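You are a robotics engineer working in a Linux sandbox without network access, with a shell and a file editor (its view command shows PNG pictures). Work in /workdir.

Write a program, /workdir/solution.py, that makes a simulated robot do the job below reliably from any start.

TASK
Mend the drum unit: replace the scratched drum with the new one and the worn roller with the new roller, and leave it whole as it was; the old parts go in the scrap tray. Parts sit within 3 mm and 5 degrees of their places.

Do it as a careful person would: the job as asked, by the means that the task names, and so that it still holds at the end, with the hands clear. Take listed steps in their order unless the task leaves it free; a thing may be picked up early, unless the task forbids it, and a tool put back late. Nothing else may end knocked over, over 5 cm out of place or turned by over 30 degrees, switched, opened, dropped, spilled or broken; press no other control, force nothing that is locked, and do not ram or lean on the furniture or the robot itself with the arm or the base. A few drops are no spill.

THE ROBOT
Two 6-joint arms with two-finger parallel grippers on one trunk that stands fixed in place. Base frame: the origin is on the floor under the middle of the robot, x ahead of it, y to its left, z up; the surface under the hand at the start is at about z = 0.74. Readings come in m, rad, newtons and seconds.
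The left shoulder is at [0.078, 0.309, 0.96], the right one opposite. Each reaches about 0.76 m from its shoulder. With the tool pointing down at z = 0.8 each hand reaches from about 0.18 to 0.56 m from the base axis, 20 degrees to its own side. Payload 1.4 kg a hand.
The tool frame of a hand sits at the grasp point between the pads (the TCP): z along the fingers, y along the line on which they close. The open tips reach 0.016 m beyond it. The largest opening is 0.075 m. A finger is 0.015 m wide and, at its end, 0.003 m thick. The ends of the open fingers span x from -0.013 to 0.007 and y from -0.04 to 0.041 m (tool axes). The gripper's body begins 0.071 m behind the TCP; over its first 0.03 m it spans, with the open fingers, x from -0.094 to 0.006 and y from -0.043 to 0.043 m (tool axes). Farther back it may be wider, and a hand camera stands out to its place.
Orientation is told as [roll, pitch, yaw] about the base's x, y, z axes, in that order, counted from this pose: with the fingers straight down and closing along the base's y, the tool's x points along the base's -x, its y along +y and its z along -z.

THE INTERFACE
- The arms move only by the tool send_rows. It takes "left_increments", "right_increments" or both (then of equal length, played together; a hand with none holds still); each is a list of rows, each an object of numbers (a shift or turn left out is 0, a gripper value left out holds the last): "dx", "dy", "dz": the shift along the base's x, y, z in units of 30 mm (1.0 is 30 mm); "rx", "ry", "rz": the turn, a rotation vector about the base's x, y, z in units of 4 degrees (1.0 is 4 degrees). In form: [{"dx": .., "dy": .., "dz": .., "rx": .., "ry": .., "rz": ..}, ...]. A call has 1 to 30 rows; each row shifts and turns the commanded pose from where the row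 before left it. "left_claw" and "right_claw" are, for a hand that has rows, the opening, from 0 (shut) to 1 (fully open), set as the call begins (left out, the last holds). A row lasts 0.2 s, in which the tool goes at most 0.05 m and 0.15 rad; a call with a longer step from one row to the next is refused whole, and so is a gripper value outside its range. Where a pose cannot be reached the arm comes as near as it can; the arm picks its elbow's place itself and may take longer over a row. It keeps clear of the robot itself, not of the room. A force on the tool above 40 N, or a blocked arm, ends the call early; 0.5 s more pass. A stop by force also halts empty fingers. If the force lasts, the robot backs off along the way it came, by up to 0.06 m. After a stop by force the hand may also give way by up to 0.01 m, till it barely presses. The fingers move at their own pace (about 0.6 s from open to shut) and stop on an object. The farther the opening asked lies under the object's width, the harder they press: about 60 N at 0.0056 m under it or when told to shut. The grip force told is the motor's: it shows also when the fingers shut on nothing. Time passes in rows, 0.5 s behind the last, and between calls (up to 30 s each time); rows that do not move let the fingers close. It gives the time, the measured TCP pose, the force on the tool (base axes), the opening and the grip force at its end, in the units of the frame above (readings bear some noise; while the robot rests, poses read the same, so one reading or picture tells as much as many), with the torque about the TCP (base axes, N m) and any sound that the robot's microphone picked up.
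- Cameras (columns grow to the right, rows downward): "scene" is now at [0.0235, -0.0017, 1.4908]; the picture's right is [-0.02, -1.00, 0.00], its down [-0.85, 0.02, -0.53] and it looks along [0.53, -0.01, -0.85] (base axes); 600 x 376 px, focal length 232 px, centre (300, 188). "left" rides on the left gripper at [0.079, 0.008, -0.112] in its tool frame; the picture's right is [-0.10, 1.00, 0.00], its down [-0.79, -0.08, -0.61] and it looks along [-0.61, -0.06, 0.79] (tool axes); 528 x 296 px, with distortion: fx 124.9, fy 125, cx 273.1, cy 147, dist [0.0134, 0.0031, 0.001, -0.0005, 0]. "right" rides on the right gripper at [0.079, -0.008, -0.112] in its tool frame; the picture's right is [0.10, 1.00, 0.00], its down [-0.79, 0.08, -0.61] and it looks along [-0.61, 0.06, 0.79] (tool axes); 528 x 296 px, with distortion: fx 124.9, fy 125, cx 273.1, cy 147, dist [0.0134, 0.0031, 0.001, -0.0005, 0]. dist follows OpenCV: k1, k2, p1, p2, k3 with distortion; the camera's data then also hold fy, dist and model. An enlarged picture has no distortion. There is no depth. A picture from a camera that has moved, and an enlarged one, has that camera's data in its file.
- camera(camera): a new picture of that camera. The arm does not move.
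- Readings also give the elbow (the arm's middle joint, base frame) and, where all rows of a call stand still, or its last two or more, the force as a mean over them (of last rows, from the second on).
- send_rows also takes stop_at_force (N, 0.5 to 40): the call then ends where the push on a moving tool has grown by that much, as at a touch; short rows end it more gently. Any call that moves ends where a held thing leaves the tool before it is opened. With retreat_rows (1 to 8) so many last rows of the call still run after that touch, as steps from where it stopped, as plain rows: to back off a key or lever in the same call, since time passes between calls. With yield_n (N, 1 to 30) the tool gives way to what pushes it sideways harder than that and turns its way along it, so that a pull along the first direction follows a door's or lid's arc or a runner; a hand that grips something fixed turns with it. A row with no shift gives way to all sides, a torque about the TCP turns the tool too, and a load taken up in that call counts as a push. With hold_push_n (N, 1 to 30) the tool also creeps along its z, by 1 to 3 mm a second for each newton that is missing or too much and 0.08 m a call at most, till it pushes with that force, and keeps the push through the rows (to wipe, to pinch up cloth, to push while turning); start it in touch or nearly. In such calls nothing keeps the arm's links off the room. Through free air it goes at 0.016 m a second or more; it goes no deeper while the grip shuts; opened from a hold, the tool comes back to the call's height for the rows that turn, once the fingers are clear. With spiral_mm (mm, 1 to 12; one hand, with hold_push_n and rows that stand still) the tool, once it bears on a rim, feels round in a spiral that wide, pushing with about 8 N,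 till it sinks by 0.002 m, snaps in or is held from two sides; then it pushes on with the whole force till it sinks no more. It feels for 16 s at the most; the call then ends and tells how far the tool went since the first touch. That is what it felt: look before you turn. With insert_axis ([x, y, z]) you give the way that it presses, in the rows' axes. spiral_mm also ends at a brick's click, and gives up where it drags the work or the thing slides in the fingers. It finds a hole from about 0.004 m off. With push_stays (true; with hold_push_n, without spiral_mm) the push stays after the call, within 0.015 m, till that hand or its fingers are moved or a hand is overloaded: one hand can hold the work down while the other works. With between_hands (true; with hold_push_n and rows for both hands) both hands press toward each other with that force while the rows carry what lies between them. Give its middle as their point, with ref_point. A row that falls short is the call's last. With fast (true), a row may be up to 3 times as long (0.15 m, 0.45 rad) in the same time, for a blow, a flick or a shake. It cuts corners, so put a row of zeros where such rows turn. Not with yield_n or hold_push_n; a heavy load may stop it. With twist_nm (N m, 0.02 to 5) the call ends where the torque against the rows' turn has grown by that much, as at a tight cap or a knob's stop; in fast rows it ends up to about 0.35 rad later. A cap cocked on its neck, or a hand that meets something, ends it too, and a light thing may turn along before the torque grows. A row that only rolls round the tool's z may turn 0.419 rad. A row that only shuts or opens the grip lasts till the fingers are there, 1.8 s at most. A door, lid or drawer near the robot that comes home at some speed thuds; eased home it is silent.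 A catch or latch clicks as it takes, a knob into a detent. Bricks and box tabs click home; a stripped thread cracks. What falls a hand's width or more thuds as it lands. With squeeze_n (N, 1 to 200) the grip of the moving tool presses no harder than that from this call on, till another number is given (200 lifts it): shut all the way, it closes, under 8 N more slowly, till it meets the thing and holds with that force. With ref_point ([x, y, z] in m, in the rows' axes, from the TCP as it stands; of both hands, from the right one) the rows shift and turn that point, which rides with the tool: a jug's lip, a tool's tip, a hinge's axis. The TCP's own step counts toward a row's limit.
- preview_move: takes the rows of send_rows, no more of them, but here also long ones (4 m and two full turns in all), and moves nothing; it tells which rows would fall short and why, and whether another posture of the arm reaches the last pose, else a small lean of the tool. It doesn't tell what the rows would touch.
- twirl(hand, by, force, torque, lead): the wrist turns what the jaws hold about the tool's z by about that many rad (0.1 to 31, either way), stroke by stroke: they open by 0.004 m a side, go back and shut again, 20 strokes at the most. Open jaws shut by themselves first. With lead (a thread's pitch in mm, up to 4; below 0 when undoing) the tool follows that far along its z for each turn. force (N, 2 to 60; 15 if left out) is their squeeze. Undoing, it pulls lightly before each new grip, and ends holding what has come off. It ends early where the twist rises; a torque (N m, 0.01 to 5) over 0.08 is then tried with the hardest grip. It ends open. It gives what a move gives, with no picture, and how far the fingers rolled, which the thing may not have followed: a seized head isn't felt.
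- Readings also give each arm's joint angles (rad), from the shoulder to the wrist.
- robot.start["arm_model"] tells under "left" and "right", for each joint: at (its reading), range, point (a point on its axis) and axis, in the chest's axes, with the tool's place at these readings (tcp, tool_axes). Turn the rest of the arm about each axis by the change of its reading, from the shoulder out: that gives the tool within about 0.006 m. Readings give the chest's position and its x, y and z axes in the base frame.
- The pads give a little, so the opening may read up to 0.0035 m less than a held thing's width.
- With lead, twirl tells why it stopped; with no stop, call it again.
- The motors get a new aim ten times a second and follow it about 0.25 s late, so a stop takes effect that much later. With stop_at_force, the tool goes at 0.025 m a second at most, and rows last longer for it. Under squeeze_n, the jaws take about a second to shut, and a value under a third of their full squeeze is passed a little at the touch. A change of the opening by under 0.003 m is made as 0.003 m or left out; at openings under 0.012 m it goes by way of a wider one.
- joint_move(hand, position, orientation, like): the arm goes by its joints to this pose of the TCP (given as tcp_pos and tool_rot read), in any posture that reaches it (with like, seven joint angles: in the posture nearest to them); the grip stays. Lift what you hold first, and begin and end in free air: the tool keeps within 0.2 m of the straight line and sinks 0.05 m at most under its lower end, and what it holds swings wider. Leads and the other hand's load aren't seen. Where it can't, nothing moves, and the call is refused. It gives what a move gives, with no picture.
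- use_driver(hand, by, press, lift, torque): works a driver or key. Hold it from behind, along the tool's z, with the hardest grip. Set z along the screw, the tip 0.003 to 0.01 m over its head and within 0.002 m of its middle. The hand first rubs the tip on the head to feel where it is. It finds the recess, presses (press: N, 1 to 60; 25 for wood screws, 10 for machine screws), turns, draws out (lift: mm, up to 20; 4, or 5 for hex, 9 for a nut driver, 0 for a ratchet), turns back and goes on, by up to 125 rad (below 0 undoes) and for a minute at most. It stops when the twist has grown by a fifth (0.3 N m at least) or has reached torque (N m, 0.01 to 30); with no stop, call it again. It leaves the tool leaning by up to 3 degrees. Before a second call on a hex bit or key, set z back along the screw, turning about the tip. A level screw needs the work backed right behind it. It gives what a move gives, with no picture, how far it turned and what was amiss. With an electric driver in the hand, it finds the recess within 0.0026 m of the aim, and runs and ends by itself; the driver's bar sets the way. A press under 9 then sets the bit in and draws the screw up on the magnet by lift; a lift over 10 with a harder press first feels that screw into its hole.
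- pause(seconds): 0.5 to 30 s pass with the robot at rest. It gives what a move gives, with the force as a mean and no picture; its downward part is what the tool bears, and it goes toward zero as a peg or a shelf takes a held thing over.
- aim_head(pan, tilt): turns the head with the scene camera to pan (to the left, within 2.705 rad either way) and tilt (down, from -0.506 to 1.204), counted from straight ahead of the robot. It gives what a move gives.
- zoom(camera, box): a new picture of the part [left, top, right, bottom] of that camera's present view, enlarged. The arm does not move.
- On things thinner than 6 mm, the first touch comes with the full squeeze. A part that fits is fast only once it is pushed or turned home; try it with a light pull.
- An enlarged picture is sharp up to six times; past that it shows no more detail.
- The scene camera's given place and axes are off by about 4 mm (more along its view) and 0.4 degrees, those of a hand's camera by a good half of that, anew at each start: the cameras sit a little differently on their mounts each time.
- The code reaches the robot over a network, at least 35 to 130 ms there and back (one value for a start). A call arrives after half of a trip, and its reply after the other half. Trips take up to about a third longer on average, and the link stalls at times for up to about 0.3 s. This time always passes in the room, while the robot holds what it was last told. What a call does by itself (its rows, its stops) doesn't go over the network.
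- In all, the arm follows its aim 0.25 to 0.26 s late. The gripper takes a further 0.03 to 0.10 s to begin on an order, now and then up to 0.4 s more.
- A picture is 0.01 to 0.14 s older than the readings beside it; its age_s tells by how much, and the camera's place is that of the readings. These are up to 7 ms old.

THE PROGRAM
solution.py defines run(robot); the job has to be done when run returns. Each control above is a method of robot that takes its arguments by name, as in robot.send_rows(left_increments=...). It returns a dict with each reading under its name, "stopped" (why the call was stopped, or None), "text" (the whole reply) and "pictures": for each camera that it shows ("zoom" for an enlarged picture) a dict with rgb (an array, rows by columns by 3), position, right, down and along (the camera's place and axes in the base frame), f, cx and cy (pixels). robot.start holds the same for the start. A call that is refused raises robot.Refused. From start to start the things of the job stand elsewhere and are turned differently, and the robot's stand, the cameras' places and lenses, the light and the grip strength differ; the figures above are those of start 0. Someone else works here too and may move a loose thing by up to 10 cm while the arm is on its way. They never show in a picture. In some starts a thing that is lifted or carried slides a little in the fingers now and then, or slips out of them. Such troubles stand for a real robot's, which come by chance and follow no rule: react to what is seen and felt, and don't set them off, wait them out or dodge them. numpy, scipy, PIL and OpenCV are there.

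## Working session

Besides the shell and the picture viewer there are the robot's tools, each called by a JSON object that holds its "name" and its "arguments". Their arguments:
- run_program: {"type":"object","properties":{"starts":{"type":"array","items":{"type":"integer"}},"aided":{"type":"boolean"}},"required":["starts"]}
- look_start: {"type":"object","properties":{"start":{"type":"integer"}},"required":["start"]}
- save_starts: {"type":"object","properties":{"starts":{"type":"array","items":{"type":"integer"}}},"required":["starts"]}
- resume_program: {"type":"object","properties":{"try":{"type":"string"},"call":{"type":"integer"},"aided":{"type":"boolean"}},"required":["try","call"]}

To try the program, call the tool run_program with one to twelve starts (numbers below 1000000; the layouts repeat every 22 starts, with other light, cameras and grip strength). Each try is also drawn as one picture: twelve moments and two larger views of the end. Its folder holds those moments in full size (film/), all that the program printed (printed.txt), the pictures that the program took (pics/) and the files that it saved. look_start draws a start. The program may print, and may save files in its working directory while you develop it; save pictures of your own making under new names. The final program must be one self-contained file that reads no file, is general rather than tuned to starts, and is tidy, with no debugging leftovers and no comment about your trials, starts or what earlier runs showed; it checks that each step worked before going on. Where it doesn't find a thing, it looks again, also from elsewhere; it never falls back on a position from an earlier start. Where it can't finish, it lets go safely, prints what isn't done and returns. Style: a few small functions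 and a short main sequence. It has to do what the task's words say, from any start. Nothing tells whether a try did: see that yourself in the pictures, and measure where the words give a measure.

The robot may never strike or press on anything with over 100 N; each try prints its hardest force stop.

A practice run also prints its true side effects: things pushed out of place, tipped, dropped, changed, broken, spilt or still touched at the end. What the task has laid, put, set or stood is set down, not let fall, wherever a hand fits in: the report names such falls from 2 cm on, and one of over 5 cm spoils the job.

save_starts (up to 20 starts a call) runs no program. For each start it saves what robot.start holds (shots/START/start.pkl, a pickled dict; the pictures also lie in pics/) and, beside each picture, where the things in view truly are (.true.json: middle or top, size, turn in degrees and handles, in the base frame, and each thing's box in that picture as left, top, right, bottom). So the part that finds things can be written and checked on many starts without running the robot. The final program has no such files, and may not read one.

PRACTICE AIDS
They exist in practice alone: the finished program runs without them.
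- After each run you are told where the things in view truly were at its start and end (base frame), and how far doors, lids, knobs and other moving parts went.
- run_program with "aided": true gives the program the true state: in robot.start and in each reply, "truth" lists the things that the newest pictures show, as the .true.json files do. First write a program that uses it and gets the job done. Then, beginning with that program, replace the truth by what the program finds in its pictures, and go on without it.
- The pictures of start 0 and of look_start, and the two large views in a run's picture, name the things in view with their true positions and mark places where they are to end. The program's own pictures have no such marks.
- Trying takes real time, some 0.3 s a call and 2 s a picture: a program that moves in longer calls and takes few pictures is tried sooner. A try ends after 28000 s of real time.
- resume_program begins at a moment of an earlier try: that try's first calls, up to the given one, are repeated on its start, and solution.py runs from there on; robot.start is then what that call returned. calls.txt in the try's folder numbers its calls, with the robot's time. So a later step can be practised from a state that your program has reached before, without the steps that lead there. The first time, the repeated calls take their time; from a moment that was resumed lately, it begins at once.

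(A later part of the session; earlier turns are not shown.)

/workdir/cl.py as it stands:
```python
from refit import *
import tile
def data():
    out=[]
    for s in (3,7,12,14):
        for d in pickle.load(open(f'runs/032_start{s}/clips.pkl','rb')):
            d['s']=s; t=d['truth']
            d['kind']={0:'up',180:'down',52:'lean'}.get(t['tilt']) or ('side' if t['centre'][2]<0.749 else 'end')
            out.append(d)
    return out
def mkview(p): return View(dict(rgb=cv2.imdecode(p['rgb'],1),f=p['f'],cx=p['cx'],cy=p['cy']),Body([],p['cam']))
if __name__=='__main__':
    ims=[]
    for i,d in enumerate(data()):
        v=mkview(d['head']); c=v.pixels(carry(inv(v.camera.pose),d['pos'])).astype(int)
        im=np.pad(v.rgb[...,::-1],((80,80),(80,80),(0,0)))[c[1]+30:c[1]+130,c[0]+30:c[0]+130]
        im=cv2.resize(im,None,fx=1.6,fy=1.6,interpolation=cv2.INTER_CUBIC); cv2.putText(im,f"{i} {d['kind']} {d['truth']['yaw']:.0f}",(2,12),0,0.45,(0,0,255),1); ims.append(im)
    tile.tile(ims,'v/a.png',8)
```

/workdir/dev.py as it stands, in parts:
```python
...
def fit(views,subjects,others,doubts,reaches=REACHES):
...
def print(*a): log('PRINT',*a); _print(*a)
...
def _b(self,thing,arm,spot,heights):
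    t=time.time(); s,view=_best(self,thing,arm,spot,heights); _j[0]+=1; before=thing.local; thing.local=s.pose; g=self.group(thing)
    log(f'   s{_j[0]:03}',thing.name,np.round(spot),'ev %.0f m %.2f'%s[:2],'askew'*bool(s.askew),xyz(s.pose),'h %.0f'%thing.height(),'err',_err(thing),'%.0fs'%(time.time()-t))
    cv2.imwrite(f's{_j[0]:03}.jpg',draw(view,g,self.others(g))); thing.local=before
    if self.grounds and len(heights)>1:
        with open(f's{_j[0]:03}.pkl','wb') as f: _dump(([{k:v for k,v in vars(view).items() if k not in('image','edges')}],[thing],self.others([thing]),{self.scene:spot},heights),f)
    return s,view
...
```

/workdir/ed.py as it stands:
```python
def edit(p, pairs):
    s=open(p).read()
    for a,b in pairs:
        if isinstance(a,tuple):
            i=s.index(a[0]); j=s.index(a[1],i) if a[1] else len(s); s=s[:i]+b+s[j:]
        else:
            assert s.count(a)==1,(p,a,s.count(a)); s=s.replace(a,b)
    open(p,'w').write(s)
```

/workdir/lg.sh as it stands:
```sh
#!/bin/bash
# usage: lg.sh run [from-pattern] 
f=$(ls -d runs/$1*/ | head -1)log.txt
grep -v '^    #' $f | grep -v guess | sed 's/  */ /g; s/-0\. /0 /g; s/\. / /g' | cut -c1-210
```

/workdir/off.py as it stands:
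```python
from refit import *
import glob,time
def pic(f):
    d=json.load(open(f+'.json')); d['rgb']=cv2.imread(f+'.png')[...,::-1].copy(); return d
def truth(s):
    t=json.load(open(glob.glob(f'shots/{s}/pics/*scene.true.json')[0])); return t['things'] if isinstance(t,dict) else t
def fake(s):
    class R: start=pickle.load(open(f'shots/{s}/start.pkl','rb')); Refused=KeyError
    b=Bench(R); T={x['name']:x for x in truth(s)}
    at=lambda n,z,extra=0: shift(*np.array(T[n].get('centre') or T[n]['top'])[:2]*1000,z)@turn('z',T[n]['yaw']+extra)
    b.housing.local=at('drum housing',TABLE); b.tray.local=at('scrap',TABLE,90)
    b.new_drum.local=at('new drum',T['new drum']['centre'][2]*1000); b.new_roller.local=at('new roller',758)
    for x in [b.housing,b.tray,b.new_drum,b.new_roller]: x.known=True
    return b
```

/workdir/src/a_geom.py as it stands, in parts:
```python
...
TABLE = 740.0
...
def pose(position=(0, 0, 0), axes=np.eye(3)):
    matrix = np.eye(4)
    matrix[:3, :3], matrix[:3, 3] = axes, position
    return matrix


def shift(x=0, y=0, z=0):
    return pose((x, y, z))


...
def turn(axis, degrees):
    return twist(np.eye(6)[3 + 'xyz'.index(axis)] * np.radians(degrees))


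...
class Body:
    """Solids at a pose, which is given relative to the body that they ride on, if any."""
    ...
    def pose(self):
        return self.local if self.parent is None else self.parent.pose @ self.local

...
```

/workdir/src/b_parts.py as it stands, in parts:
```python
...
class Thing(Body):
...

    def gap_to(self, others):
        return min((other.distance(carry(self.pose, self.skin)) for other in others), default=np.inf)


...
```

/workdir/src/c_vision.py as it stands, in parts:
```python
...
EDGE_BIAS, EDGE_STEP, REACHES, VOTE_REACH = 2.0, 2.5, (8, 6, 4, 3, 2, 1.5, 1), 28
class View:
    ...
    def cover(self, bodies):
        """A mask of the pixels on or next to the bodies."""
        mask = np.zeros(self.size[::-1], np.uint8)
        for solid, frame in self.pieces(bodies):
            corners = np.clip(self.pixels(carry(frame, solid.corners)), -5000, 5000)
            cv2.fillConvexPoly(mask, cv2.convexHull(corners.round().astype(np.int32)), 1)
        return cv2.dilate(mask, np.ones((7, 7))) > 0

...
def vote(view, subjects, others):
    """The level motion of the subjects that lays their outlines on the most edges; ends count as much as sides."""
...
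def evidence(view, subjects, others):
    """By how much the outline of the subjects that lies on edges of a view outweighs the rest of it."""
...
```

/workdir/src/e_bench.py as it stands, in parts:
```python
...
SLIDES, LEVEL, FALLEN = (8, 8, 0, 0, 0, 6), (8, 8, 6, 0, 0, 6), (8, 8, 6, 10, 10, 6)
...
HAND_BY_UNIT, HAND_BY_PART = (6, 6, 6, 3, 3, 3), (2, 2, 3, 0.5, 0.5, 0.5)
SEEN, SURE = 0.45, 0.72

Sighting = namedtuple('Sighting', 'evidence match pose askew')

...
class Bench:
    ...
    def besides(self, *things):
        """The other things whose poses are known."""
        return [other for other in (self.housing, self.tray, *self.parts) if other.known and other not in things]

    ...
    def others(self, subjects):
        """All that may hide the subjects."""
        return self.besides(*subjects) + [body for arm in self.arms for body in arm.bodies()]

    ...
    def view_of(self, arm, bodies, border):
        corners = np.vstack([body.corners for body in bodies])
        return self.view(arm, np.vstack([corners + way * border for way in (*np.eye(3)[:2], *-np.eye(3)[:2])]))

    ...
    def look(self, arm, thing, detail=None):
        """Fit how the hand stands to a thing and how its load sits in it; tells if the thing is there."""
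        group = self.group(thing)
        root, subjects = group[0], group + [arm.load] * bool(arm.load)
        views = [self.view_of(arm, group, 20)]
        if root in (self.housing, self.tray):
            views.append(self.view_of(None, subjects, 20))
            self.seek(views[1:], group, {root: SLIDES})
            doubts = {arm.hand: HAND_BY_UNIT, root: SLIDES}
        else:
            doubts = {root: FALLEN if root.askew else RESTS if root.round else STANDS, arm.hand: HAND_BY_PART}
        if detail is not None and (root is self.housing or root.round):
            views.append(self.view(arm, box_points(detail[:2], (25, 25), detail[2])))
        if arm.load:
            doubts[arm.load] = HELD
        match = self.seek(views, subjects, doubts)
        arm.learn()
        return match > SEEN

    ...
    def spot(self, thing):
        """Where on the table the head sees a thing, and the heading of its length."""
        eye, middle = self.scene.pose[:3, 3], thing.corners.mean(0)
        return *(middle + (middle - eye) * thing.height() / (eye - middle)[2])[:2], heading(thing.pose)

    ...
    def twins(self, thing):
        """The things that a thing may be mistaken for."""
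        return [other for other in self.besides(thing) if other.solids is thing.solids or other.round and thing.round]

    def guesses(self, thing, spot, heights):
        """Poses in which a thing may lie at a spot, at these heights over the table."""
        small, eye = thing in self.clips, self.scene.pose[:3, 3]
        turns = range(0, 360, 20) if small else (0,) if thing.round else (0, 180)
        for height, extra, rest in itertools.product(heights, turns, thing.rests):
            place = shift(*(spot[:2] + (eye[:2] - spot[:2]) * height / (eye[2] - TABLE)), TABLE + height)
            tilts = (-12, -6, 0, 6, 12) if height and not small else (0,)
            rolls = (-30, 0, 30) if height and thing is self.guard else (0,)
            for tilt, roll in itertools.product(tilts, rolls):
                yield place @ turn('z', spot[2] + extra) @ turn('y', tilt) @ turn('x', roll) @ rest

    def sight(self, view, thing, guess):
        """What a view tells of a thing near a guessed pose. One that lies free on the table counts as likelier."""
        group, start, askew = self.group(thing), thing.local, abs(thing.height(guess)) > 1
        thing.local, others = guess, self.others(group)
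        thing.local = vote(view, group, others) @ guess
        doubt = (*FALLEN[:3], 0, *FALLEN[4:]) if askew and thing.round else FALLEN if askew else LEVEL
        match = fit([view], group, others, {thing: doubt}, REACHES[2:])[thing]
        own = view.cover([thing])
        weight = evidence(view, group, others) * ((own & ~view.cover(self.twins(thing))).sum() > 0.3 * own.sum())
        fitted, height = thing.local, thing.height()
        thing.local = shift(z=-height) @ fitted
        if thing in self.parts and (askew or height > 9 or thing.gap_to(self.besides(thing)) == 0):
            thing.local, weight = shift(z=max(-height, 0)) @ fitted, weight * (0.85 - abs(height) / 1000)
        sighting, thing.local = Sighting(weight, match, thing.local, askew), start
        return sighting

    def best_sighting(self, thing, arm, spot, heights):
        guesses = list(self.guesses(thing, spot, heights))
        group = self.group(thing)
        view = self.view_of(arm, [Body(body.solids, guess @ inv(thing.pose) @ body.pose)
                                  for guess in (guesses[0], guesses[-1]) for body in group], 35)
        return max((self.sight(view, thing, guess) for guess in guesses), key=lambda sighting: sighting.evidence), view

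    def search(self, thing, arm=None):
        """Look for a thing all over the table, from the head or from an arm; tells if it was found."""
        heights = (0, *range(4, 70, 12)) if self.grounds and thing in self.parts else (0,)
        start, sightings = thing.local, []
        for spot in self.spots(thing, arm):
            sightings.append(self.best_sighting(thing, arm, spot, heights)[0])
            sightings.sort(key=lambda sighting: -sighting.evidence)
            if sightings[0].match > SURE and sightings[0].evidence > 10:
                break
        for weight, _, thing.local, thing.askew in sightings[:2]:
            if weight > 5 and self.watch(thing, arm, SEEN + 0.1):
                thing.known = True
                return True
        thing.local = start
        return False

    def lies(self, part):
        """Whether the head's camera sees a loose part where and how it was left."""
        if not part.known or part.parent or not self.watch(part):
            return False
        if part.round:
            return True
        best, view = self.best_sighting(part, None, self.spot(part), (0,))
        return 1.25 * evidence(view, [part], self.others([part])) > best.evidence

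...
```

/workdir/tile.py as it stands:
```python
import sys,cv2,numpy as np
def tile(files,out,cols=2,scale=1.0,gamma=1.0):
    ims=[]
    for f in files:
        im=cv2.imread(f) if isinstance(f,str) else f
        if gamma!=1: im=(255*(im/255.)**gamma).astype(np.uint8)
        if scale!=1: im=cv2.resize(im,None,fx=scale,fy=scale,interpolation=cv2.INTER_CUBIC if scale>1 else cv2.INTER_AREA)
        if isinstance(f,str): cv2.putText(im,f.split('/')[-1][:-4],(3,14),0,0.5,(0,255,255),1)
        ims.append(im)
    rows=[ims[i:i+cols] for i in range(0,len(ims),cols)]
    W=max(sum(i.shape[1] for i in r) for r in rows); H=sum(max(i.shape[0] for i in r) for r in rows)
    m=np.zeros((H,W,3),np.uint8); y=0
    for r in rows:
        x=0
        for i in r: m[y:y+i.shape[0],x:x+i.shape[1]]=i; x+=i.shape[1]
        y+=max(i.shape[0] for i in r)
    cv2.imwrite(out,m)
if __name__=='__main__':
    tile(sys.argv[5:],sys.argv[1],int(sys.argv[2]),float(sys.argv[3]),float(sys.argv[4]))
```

```bash
cd /workdir; ./lg.sh 034_start9 | head -70
```

```text
 search housing None #5 [[388, -22, 102], [754, -97, 87], [779, 52, 87], [750, -179, 99]]
 truth [('drum housing', [0.403, -0.024, 0.77], -78.0, 0)]
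 s001 housing [388 -22 102.] ev 413 m 0.88 [402 -19 740 0 0 -78.6] h 0 err [-0.8 5.1 0 -0.6] 4s
 f003 #7 v1 H87 G97 c84 c87 od77 wr29 | H[3.3 5.4 0 0 0 0.1] cam[0 -0.7 -1.2 0.5 0.2 -0.1] | at [407.9 -21.1 740 -78.5] H-true[5.2 3 0 -0.5]
 search scrap tray None #8 [[579, -271, 0], [418, -3, 102], [761, -224, 27], [336, 65, 159]]
 truth []
 s002 scrap tray [ 579 -271 0.] ev 138 m 0.83 [ 557.2 -260 740 0 0 -0.4] h 0 err None 3s
 f006 #10 v1 tray90 | tray[1.1 -0.6 0 0 0 0] | at [558.2 -260.7 740 -0.4]
 search new drum None #11 [[563, 239, 0], [510, 237, 12], [711, -337, 0], [591, -336, 3]]
 truth [('new drum', [0.542, 0.234, 0.764], 1.0, 0)]
 s003 new drum [563 239 0.] ev 126 m 0.59 [553.5 239.7 752 0 0 1.1] h 0 err [ 11.5 5.7 -12 0.1] 3s
 s004 new drum [510 237 12.] ev 3 m 0.15 [539.8 238.9 752 0 0 2.2] h 0 err [ -2.2 4.9 -12 1.2] 2s
 s005 new drum [ 711 -337 0.] ev 22 m 0.05 [ 692.8 -339.7 752 0 0 -0.6] h 0 err [ 150.8 -573.7 -12 -1.6] 3s
 s006 new drum [ 591 -336 3.] ev 49 m 0.10 [ 581 -338.9 752 0 0 -0.6] h 0 err [ 39 -572.9 -12 -1.6] 1s
 f011 #16 v1 nd57 | nd[3.6 2.1 -2 0 0.2 0] | at [557.1 241.9 750 1.1] nd-true[15.1 7.9 -14 0.1]
 f012 #16 v1 nd63 | nd[-1.9 0.3 3.7 0 -0.2 -0.1] | at [554.3 240.1 755.7 1] nd-true[12.3 6.1 -8.3 0]
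 f013 #16 v1 nd62 | nd[-2.6 -0.1 5 0 -0.2 -0.1] | at [553.7 239.7 757 1] nd-true[11.7 5.7 -7 0]
 search new roller None #17 [[370, -5, 102], [380, -55, 99], [557, 195, 0], [398, -122, 108]]
 truth [('new roller', [0.544, 0.189, 0.758], 1.0, 0)]
 s007 new roller [370 -5 102.] ev 45 m 0.45 [377.7 -19.3 746.8 0 0 101.5] h 1 err [-166.3 -208.3 -11.2 10.5] 2s
 s008 new roller [380 -55 99.] ev 43 m 0.10 [381.4 -35.1 746.4 0 0 101.5] h 0 err [-162.6 -224.1 -11.6 10.5] 2s
 s009 new roller [557 195 0.] ev 112 m 0.54 [556 194.6 746 0 0 1.1] h 0 err [ 12 5.6 -12 0.1] 3s
 s010 new roller [ 398 -122 108.] ev -26 m 0.08 [ 394.1 -104.5 746 0 0 103.3] h 0 err [-149.9 -293.5 -12 12.3] 2s
 f018 #22 v1 nr75 | nr[-3.5 -1.8 9.6 0 -0.5 -0.1] | at [552.5 192.8 755.6 0.9] nr-true[8.5 3.8 -2.4 -0.1]
 f019 #24 v1 tip81 tip59 | cam[-3.4 -2.1 0.1 0 0 0] | at [267.7 0.5 856.5 179.8]
 f020 #28 v1 tip79 tip72 | cam[0.4 -3.7 -1.2 0 0 0] | at [271.5 -116.4 857 -179.6]
bring guard #31
 f021 #32 v1 H86 G97 c84 c87 od73 wr0 | H[0 0 0 0 0 0] | at [407.9 -21.1 740 -78.5] H-true[5.2 2.9 0 -0.5]
 f022 #33 v1 H86 G97 c84 c87 od74 wr0 | H[0 0 0 0 0 0] | at [407.9 -21.1 740 -78.5] H-true[5.1 2.9 0 -0.5]
 f023 #34 v1 G98 | G[0.1 0.2 -0.2 -0.3 0.2 0.1] | at [419.4 -18.9 808.8 -78.4] G-true[4.7 2.9 -0.5 -0.4]
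 misfit [0.2 0.4 0.7] [ 0.1 0.2 -0.2 -0.3 0.2 0.1]
hold_down right #35
 f024 #39 v1 H87 G97 c84 c87 od70 wr0 | H[0 0 0 0 0 0] | at [407.9 -21.1 740 -78.5] H-true[5.2 2.9 0 -0.5]
 f025 #39 v2 H61 G46 c38 c41 od66 wr0 | hand[-0.9 3.6 -2 0.6 0.6 0.5] H[0 0 0 0 0 0] | at [407.9 -21.1 740 -78.5] H-true[5.2 2.9 0 -0.5]
 f026 #39 v2 H63 G69 c47 c93 od66 wr0 | hand[-0.9 -0.5 -1.4 -0.6 1.3 1.1] H[0 0 0 0 0 0] | at [407.9 -21.1 740 -78.5] H-true[5.2 2.9 0 -0.5]
 f027 #39 v2 H90 G89 c89 c93 od67 wr0 | hand[0.4 -0.4 -5.5 -2.1 0.9 0.5] H[0 0 0 0 0 0] | at [407.9 -21.1 740 -78.5] H-true[5.2 2.9 0 -0.5]
 f028 #42 v1 H87 G97 c84 c87 od69 wr0 | H[0 0 0 0 0 0] | at [407.9 -21.1 740 -78.5] H-true[5.2 3 0 -0.5]
 f029 #43 v3 H92 G96 c89 c94 od67 wr0 | hand[0 -1.4 -1.4 0 -0.1 0.2] H[0 0 0 0 0 0] | at [407.9 -21.1 740 -78.5] H-true[5.2 3 0 -0.5]
take left guard #57
 f030 #61 v1 H85 G96 c84 c82 od72 wr14 | H[-0.3 0 0 0 0 0] | at [407.9 -20.8 740 -78.5] H-true[5.1 3.2 0 -0.5]
 f031 #61 v2 H63 G60 c50 c47 od68 wr14 | hand[-0.8 -7.1 -1 -2.5 -0.3 0.8] H[0 0 0 0 0 0] | at [407.9 -20.8 740 -78.5] H-true[5.1 3.2 0 -0.5]
 f032 #61 v2 H87 G98 c90 c92 od77 wr14 | hand[-0.3 6.6 -2.2 2.2 -1.2 0.1] H[0 0 0 0 0 0] | at [407.9 -20.8 740 -78.5] H-true[5.1 3.2 0 -0.5]
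 f033 #64 v1 H83 G96 c84 c82 od76 wr14 | H[-0.1 0 0 0 0 0] | at [407.8 -20.8 740 -78.5] H-true[5.1 3.3 0 -0.5]
 f034 #65 v3 H84 G92 c86 c90 od79 wr14 | hand[-0.2 0.5 -0.2 -0.1 -0.4 0] H[0 0 0 0 0 0] | at [407.8 -20.8 740 -78.5] H-true[5.1 3.3 0 -0.5]
 grip [ 0 -1.9 12.9 0 -15 90 ] 60
set_down left guard #80
 f035 #84 v1 G97 | G[1.3 -1.8 -0.1 0.5 0.1 -0.2] | at [323.9 397.8 820 -93.6] G-true[5.1 9.8 -2.5 -0.6]
release left #90
 f036 #95 v1 H80 c84 c86 od89 wr65 | H[-0.6 -0.4 0 0 0 0] | at [407.2 -20.2 740 -78.6] H-true[4.5 2.8 0 -0.6]
 f037 #96 v1 H80 c84 c86 od92 wr65 | H[0 0 0 0 0 0] | at [407.2 -20.2 740 -78.6] H-true[4.5 2.8 0 -0.6]
 f038 #97 v1 G97 | G[4.8 2.1 0 0 0 -0.6] | at [328.6 395 773.7 -94] G-true[7.7 5.1 -0.6 0]
 s011 guard [324 395 -94.] ev 240 m 0.97 [328 394.2 773.7 0 0 -94 ] h 0 err [ 7.1 4.3 -0.6 0 ] 3s
bring clip #98
 f047 #99 v1 H79 c84 c86 od90 wr65 | H[0 0 0 0 0 0] | at [407.2 -20.2 740 -78.6] H-true[4.5 2.8 0 -0.6]
 f048 #100 v1 H79 c84 c86 od90 wr65 | H[0 0 0 0 0 0] | at [407.2 -20.2 740 -78.6] H-true[4.5 2.8 0 -0.6]
 f049 #101 v1 c88 | c[0.1 0 0.1 0.1 0 0.1] | at [414 -149.5 807.2 -78.5] c-true[4 3.5 0.1 -0.5]
 misfit [0.1 0 0.1] [0.1 0 0.1 0.1 0 0.1]
hold_down left #102
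 f050 #106 v1 H78 c84 c87 od89 wr65 | H[0 0 0 0 0 0] | at [407.3 -20.2 740 -78.6] H-true[4.5 2.9 0 -0.6]
 f051 #106 v2 H86 c85 c92 od93 wr65 | hand[-1.6 0.4 -1.3 0.3 0.3 -0.1] H[0 0 0 0 0 0] | at [407.3 -20.2 740 -78.6] H-true[4.5 2.9 0 -0.6]
 f052 #110 v1 H82 c84 c86 od90 wr65 | H[0 0 0 0 0 0] | at [407.2 -20.2 740 -78.6] H-true[4.5 2.9 0 -0.6]
 f053 #111 v3 H86 c83 c89 od93 wr65 | hand[-1.1 0.4 -0.7 -0.1 -0.1 -0.3] H[0 0 0 0 0 0] | at [407.2 -20.2 740 -78.6] H-true[4.5 2.9 0 -0.6]
take right clip #119
 f054 #123 v1 H82 c84 c85 od93 wr61 | H[0.2 0.1 0 0 0 0] | at [407.4 -20.4 740 -78.5] H-true[4.6 3.7 0 -0.5]
 f055 #123 v2 H86 c84 c93 od93 wr61 | hand[-1.5 1.5 -0.6 -0.8 0.1 -0.3] H[0 0 0 0 0 0] | at [407.4 -20.4 740 -78.5] H-true[4.6 3.7 0 -0.5]
 f056 #126 v1 H84 c84 c40 od93 wr61 | H[0 0 0 0 0 0] | at [407.4 -20.4 740 -78.5] H-true[4.6 3.7 0 -0.5]
 f057 #127 v3 H90 c84 c92 od93 wr61 | hand[-1.7 0.8 0.7 -0.1 0.1 -0.3] H[0 0 0 0 0 0] | at [407.4 -20.4 740 -78.5] H-true[4.6 3.7 0 -0.5]
 grip [ 0.9 0 13.5 0 -10 180 ] 24.2
set_down right clip #135
 f058 #139 v1 c87 | c[-1.2 -0.8 -0.3 0.4 0.9 -0.3] | at [299.9 -168.6 804.3 -78.7] c-true[1.9 4.5 0.2 -0.7]
```

```bash
cd /workdir; python3 tile.py v/a.png 2 1.2 1 runs/034_start9/f013.jpg runs/034_start9/f018.jpg
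```

```text
(no output)
```

View /workdir/v/a.png

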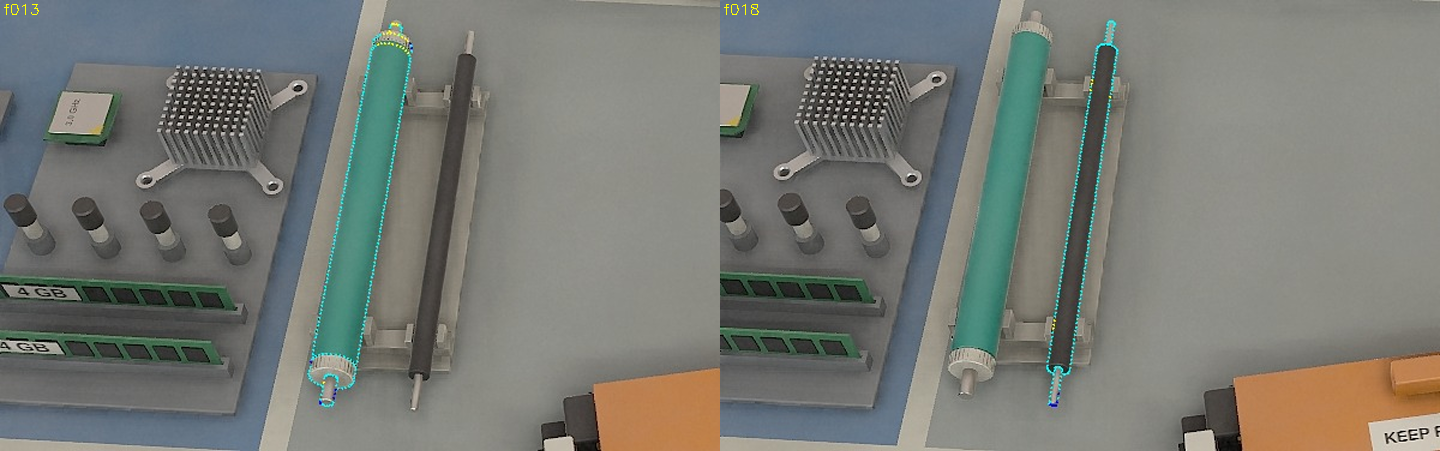

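```bash
cd /workdir; python3 - <<'E'
from ed import edit
edit('src/e_bench.py',[
(("    def guesses(self","    def best_sighting"),'''    def guesses(self, thing, spot, heights):
        """Poses in which a thing may lie at a spot: on the table, a rod on its rack, or askew at these heights."""
        small, eye = thing in self.clips, self.scene.pose[:3, 3]
        turns = range(0, 360, 20) if small else (0,) if thing.round else (0, 180)
        tilts, rolls = (0,) if small else range(-12, 13, 6), (-30, 0, 30) if thing is self.guard else (0,)
        stances = [(0, 0, 0), *[(RACK, 0, 0)] * thing.round, *itertools.product(heights, tilts, rolls)]
        for (height, tilt, roll), extra, rest in itertools.product(stances, turns, thing.rests):
            place = shift(*(spot[:2] + (eye[:2] - spot[:2]) * height / (eye[2] - TABLE)), TABLE + height)
            yield place @ turn('z', spot[2] + extra) @ turn('y', tilt) @ turn('x', roll) @ rest, height in heights

    def sight(self, view, thing, guess, askew):
        """What a view tells of a thing near a guessed pose. One that lies free on the table counts as likelier."""
        group, start = self.group(thing), thing.local
        thing.local, others = guess, self.others(group)
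        thing.local = vote(view, group, others) @ guess
        match = fit([view], group, others, {thing: thing.doubt(FALLEN if askew else LEVEL)}, REACHES[2:])[thing]
        own = view.cover([thing])
        weight = evidence(view, group, others) * (1 + match) / 2
        weight *= (own & ~view.cover(self.twins(thing))).sum() > 0.3 * own.sum()
        fitted, height = thing.local, thing.height()
        thing.local = shift(z=-height) @ fitted
        touches = thing in self.parts and thing.gap_to(self.besides(thing)) == 0
        if askew or touches or thing in self.parts and height > (3 if thing.round else 9):
            thing.local = shift(z=max(-height, 0)) @ fitted
            weight *= 1 if thing.round and not askew else 0.88 - abs(height) / 1000
        sighting, thing.local = Sighting(weight, match, thing.local, askew), start
        return sighting

'''),
("""        guesses = list(self.guesses(thing, spot, heights))
        group = self.group(thing)
        view = self.view_of(arm, [Body(body.solids, guess @ inv(thing.pose) @ body.pose)
                                  for guess in (guesses[0], guesses[-1]) for body in group], 35)
        return max((self.sight(view, thing, guess) for guess in guesses), key=lambda sighting: sighting.evidence), view
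""","""        \"\"\"The likeliest pose of a thing near a spot, and the view that shows it.\"\"\"
        guesses = list(self.guesses(thing, spot, heights))
        view = self.view_of(arm, [Body(body.solids, guess @ inv(thing.pose) @ body.pose)
                                  for guess, _ in (guesses[0], guesses[-1]) for body in self.group(thing)], 35)
        return max((self.sight(view, thing, *guess) for guess in guesses), key=lambda found: found.weight), view
"""),
("heights = (0, *range(4, 70, 12)) if self.grounds and thing in self.parts else (0,)","heights = range(4, 70, 12) if self.grounds and thing in self.parts else ()"),
("-sighting.evidence","-sighting.weight"),("sightings[0].evidence > 10","sightings[0].weight > 10"),
("self.spot(part), (0,))","self.spot(part), ())"),("> best.evidence","> best.weight"),
("'evidence match pose askew'","'weight match pose askew'"),
("SEEN, SURE = 0.45, 0.72","SEEN, SURE = 0.45, 0.72\nRACK = 12"),
("{root: FALLEN if root.askew else","{root: root.doubt(FALLEN) if root.askew else"),
])
edit('src/b_parts.py',[("    def gap_to(self",'''    def doubt(self, doubt):
        """A doubt about the pose, but for the turn of a rod about its axis."""
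        return np.multiply(doubt, (1, 1, 1, not self.round, 1, 1))

    def gap_to(self''')])
E
sed -i 's/len(heights)>1/len(heights)/' dev.py
cat > cl4.py <<'E'
from cl import *
from off import fake
import time,sys
names={'housing':'housing','scrap tray':'tray','guard':'guard','scratched drum':'old_drum','worn roller':'worn_roller','new drum':'new_drum','new roller':'new_roller'}
K=['up','side','lean','end','down']; rng=np.random.default_rng(0)
for i,d in enumerate(data()):
    if i%2!=int(sys.argv[1]): continue
    b=fake(0); v=mkview(d['head']); b.scene=v.camera; b.view=lambda *a:v; b.arms=[]
    for n,p in d['things']: t=getattr(b,names[n]); t.parent=None; t.local=p
    for c in b.clips: c.known=False; c.parent=None
    c=b.clips[0]; t=time.time(); spot=(*(d['pos'][:2]+rng.normal(0,5,2)),0)
    S=[b.sight(v,c,*g) for g in b.guesses(c,spot,range(4,70,12) if len(sys.argv)>2 else ())]
    kind=lambda s:K[int(np.argmax([max(r[2,:3]@s.pose[2,:3],r[2,:3]@(s.pose@turn('z',180))[2,:3]) for r in c.rests]))]
    s=max(S,key=lambda s:s.weight); o=max((x for x in S if kind(x)!=d['kind']),key=lambda s:s.weight); r=max((x for x in S if kind(x)==d['kind']),key=lambda s:s.weight)
    print(i,d['kind'],'BAD' if kind(s)!=d['kind'] else '','askew'*s.askew,'h%.0f'%c.height(s.pose),'right %.0f m%.2f | %s %.0f m%.2f'%(r.weight,r.match,kind(o),o.weight,o.match),'%.0fs'%(time.time()-t))
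E
export OMP_NUM_THREADS=1 OPENBLAS_NUM_THREADS=1; (python3 cl4.py 0 & python3 cl4.py 1; wait) | sort -n | paste - - | column -t -s$'\t'
```

```text
bash: column: command not found
```

```bash
cd /workdir && wc -l src/*.py && cat src/a_geom.py src/b_parts.py
```

```text
  138 src/a_geom.py
  103 src/b_parts.py
  278 src/c_vision.py
  195 src/d_arm.py
  236 src/e_bench.py
  198 src/f_plan.py
  299 src/g_job.py
   38 src/z_main.py
 1485 total
"""Mend the drum unit: the new roller and drum go in, the old ones into the scrap tray.

Lengths are in mm and poses are 4 x 4 matrices. In the frame of the housing x runs along
the rods, y towards the hopper and z up.
"""
import functools
import itertools
import re
from collections import Counter, namedtuple

import cv2
import numpy as np
from numpy.linalg import inv, norm
from scipy.spatial import ConvexHull
from scipy.spatial.transform import Rotation

TABLE = 740.0
DOWN = np.diag([-1.0, 1.0, -1.0, 1.0])
AREA_MIDDLE, AREA_EXTENT = (490, 50), (330, 500)


class Trouble(Exception):
    """A step did not go as planned."""


class Missing(Trouble):
    """A thing, or a way to move it, was not found."""


# ---------------------------------------------------------------- poses and shapes

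def pose(position=(0, 0, 0), axes=np.eye(3)):
    matrix = np.eye(4)
    matrix[:3, :3], matrix[:3, 3] = axes, position
    return matrix


def shift(x=0, y=0, z=0):
    return pose((x, y, z))


def twist(step):
    """The pose of a shift and a rotation vector."""
    return pose(step[:3], cv2.Rodrigues(np.array(step[3:], float))[0])


def turn(axis, degrees):
    return twist(np.eye(6)[3 + 'xyz'.index(axis)] * np.radians(degrees))


def between(start, end):
    """The shift and rotation vector, in base axes, that lead from one pose to another."""
    spin = Rotation.from_matrix(end[:3, :3] @ start[:3, :3].T).as_rotvec()
    return np.r_[end[:3, 3] - start[:3, 3], spin]


def moved(start, step):
    return pose(start[:3, 3] + step[:3], twist(step)[:3, :3] @ start[:3, :3])


def carry(frame, points):
    return np.asarray(points) @ frame[:3, :3].T + frame[:3, 3]


def heading(frame):
    return np.degrees(np.arctan2(frame[1, 0], frame[0, 0]))


def level(frame):
    """The same place and heading, lying flat."""
    return pose(frame[:3, 3]) @ turn('z', heading(frame))


class Solid:
    """A convex piece of one colour."""

    def __init__(self, corners, colour):
        self.corners, self.colour = np.array(corners, float), colour
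        hull = ConvexHull(self.corners)
        self.planes = np.unique(hull.equations.round(6), axis=0)
        edges = np.array([(face[k - 1], face[k - 2], i, j)
                          for i, face in enumerate(hull.simplices)
                          for k, j in enumerate(hull.neighbors[i])
                          if j > i and hull.equations[i, :3] @ hull.equations[j, :3] < 0.99999])
        self.ends, self.sides = self.corners[edges[:, :2]], hull.equations[edges[:, 2:]]
        self.low, self.high = self.corners.min(0), self.corners.max(0)


def block(xs, ys, zs, colour, rounding=0):
    corners = np.array(list(itertools.product(xs, ys, zs)), float)
    ways = np.array(list(itertools.product((0, 1), repeat=3))[1:])
    insets = rounding * (ways / norm(ways, axis=1)[:, None] - 1)
    corners = corners[:, None] + np.sign(corners - corners.mean(0))[:, None] * insets
    return Solid(np.unique(corners.reshape(-1, 3), axis=0), colour)


def rod(xs, radius, colour):
    angles = np.linspace(0, 2 * np.pi, 32 if radius > 5 else 16, endpoint=False)
    return Solid([(x, radius * np.cos(a), radius * np.sin(a)) for x in xs for a in angles], colour)


def both_ends(near, far):
    return (-far, -near), (near, far)


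def skin(solids, spacing):
    """Points spread along the edges of solids, one to a cell."""
    points = np.vstack([np.linspace(start, end, int(norm(end - start) / spacing) + 2)
                        for solid in solids for start, end in solid.ends])
    return points[np.unique(np.round(points / 2), axis=0, return_index=True)[1]]


class Body:
    """Solids at a pose, which is given relative to the body that they ride on, if any."""

    def __init__(self, solids, local, parent=None):
        self.solids, self.local, self.parent = solids, local, parent

    @property
    def pose(self):
        return self.local if self.parent is None else self.parent.pose @ self.local

    @property
    def corners(self):
        return carry(self.pose, np.vstack([solid.corners for solid in self.solids]))

    def rides(self, other):
        return self is other or (self.parent is not None and self.parent.rides(other))

    def attach(self, parent):
        self.local, self.parent = self.pose if parent is None else inv(parent.pose) @ self.pose, parent

    def distance(self, points):
        """How near any of the points comes to the boxes round the solids."""
        points = carry(inv(self.pose), points)
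        return min(norm(np.maximum(np.maximum(solid.low - points, points - solid.high), 0), axis=1).min()
                   for solid in self.solids)


# ---------------------------------------------------------------- the things

HOUSING = [
    block((-139, 139), (-38.5, 39), (0, 8.2), 'black', 1.5),
    block((-125, 125), (9.2, 39), (5, 34.5), 'black', 3),
    block((-30, 30), (18.2, 34.3), (34.4, 34.6), 'white'),
    block((-105, 105), (7.7, 10.2), (27.7, 30.8), 'amber'),
    *[block(xs, (-33, -5), (7, 60), 'black') for xs in both_ends(135, 139)],
    *[block(xs, ys, (7, 60), 'black') for xs in both_ends(119.5, 135) for ys in ((-33, -23.5), (-14.5, -5))],
    *[block(xs, (16.3, 29.5), (34, 45), 'black') for xs in both_ends(66.5, 93.5)]]
GUARD = [
    block((-108, 108), (-47.3, 15.4), (-9, -6.7), 'orange'),
    block((-108, 108), (-47.3, -45), (-33.7, -8), 'orange'),
    block((-108, 108), (7.8, 15.4), (-23.4, -8), 'orange'),
    block((-29, 29), (-7, 7), (-9, 7), 'orange', 2),
    block((-45, 45), (-40.3, -20.2), (-6.8, -6.6), 'white'),
    *[block(xs, (9, 14), (-33.7, -23), 'orange') for xs in both_ends(70.5, 89.5)]]
CLIP = [
    block((-7.1, 7.1), (-12.1, 12.1), (-7.4, 7.4), 'ivory', 2),
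    block((-5.5, 5.5), (-3.8, 3.8), (-17.6, -7), 'bone')]
DRUM = [
    rod((-110, 110), 12, 'teal'),
    *[rod(xs, 11.9, 'ivory') for xs in both_ends(110, 118)],
    *[rod(xs, 3.4, 'steel') for xs in both_ends(118, 133.5)]]
PINS = [rod(xs, 2, 'steel') for xs in both_ends(112, 133.5)]
NEW_ROLLER = [rod((-112, 112), 6, 'rubber'), *PINS]
WORN_ROLLER = [rod((-112, 112), 6, 'grey'), *PINS]
TRAY = [
    block((-147, 147), (-52, 52), (0, 4), 'red'),
    *[block(xs, (-50, 50), (2, 32), 'red') for xs in both_ends(147, 149.5)],
    *[block((-145, 145), ys, (4, 32), 'red') for ys in both_ends(52, 55)],
    block((-149.7, -149.5), (-36, 36), (5, 26), 'white')]
STAND = Body([block((-300, 170), (-450, 450), (0, 865), 'robot')], np.eye(4))


class Thing(Body):
    """A thing of the job.

    rests are the poses in which it can lie on a plane, the proper one first. known tells whether
    its pose is known, and askew whether it was last seen lying on other things.
    """

    def __init__(self, name, solids, turns=()):
        super().__init__(solids, shift(*AREA_MIDDLE, TABLE))
        self.name, self.skin, self.rests = name, skin(solids, 10), []
        self.round = self.known = self.askew = False
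        for axes in (np.eye(4), *turns):
            low, high = carry(axes, self.skin).min(0), carry(axes, self.skin).max(0)
            self.rests.append(shift(*-(low + high)[:2] / 2, -low[2]) @ axes)

    def height(self, frame=None):
        """How far the lowest point is over the table."""
        return carry(self.pose if frame is None else frame, self.skin)[:, 2].min() - TABLE

    def doubt(self, doubt):
        """A doubt about the pose, but for the turn of a rod about its axis."""
        return np.multiply(doubt, (1, 1, 1, not self.round, 1, 1))

    def gap_to(self, others):
        return min((other.distance(carry(self.pose, self.skin)) for other in others), default=np.inf)


Site = namedtuple('Site', 'frame width depth')


class Part(Thing):
    """A part of the unit.

    seat is its place in the housing and entry how far it travels into that place. At each of its sites
    it can be gripped across the site's y, with the fingertips depth beyond the site. Rods lie loose in
    their seats; the other parts snap in, and fast tells whether they have.
    """

    def __init__(self, name, solids, seat, entry, sites, turns=()):
        super().__init__(name, solids, turns)
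        self.seat, self.entry, self.sites = seat, entry, sites
        self.round, self.fast = not turns, False

    def lose(self):
        """Forget the pose but for the place on the table under it."""
        self.local, self.parent = shift(z=-self.height()) @ self.pose, None
        self.known = self.fast = False


def guard_part():
    tabs = [Site(shift(x, 11.5, -28) @ turn('z', 90), 19, 3) for x in (-80, 80)]
    return Part('guard', GUARD, shift(0, 11.5, 69), 10, [Site(np.eye(4), 14.2, 4.5), Site(turn('z', 90), 60, 4.5), *tabs],
                [turn('x', angle) for angle in (90, 161.6, -90)])


def clip_part(end):
    return Part('clip', CLIP, shift(128 * end, -19, 67.1), 10.5, [Site(np.eye(4), 24.2, 3.5), Site(turn('z', 90), 14.2, 3.5)],
                [turn('y', 90), *(turn('x', angle) for angle in (51, 90, 180))])


def drum_part(name):
    """Rods are gripped off the middle, so that the hand's camera sees their nearer end."""
    return Part(name, DRUM, shift(0, -19, 44), 28, [Site(shift(-38), 24, 9)])


def roller_part(name, solids):
    return Part(name, solids, shift(0, -19, 26), 36.5, [Site(shift(-38), 12, 5)])
```

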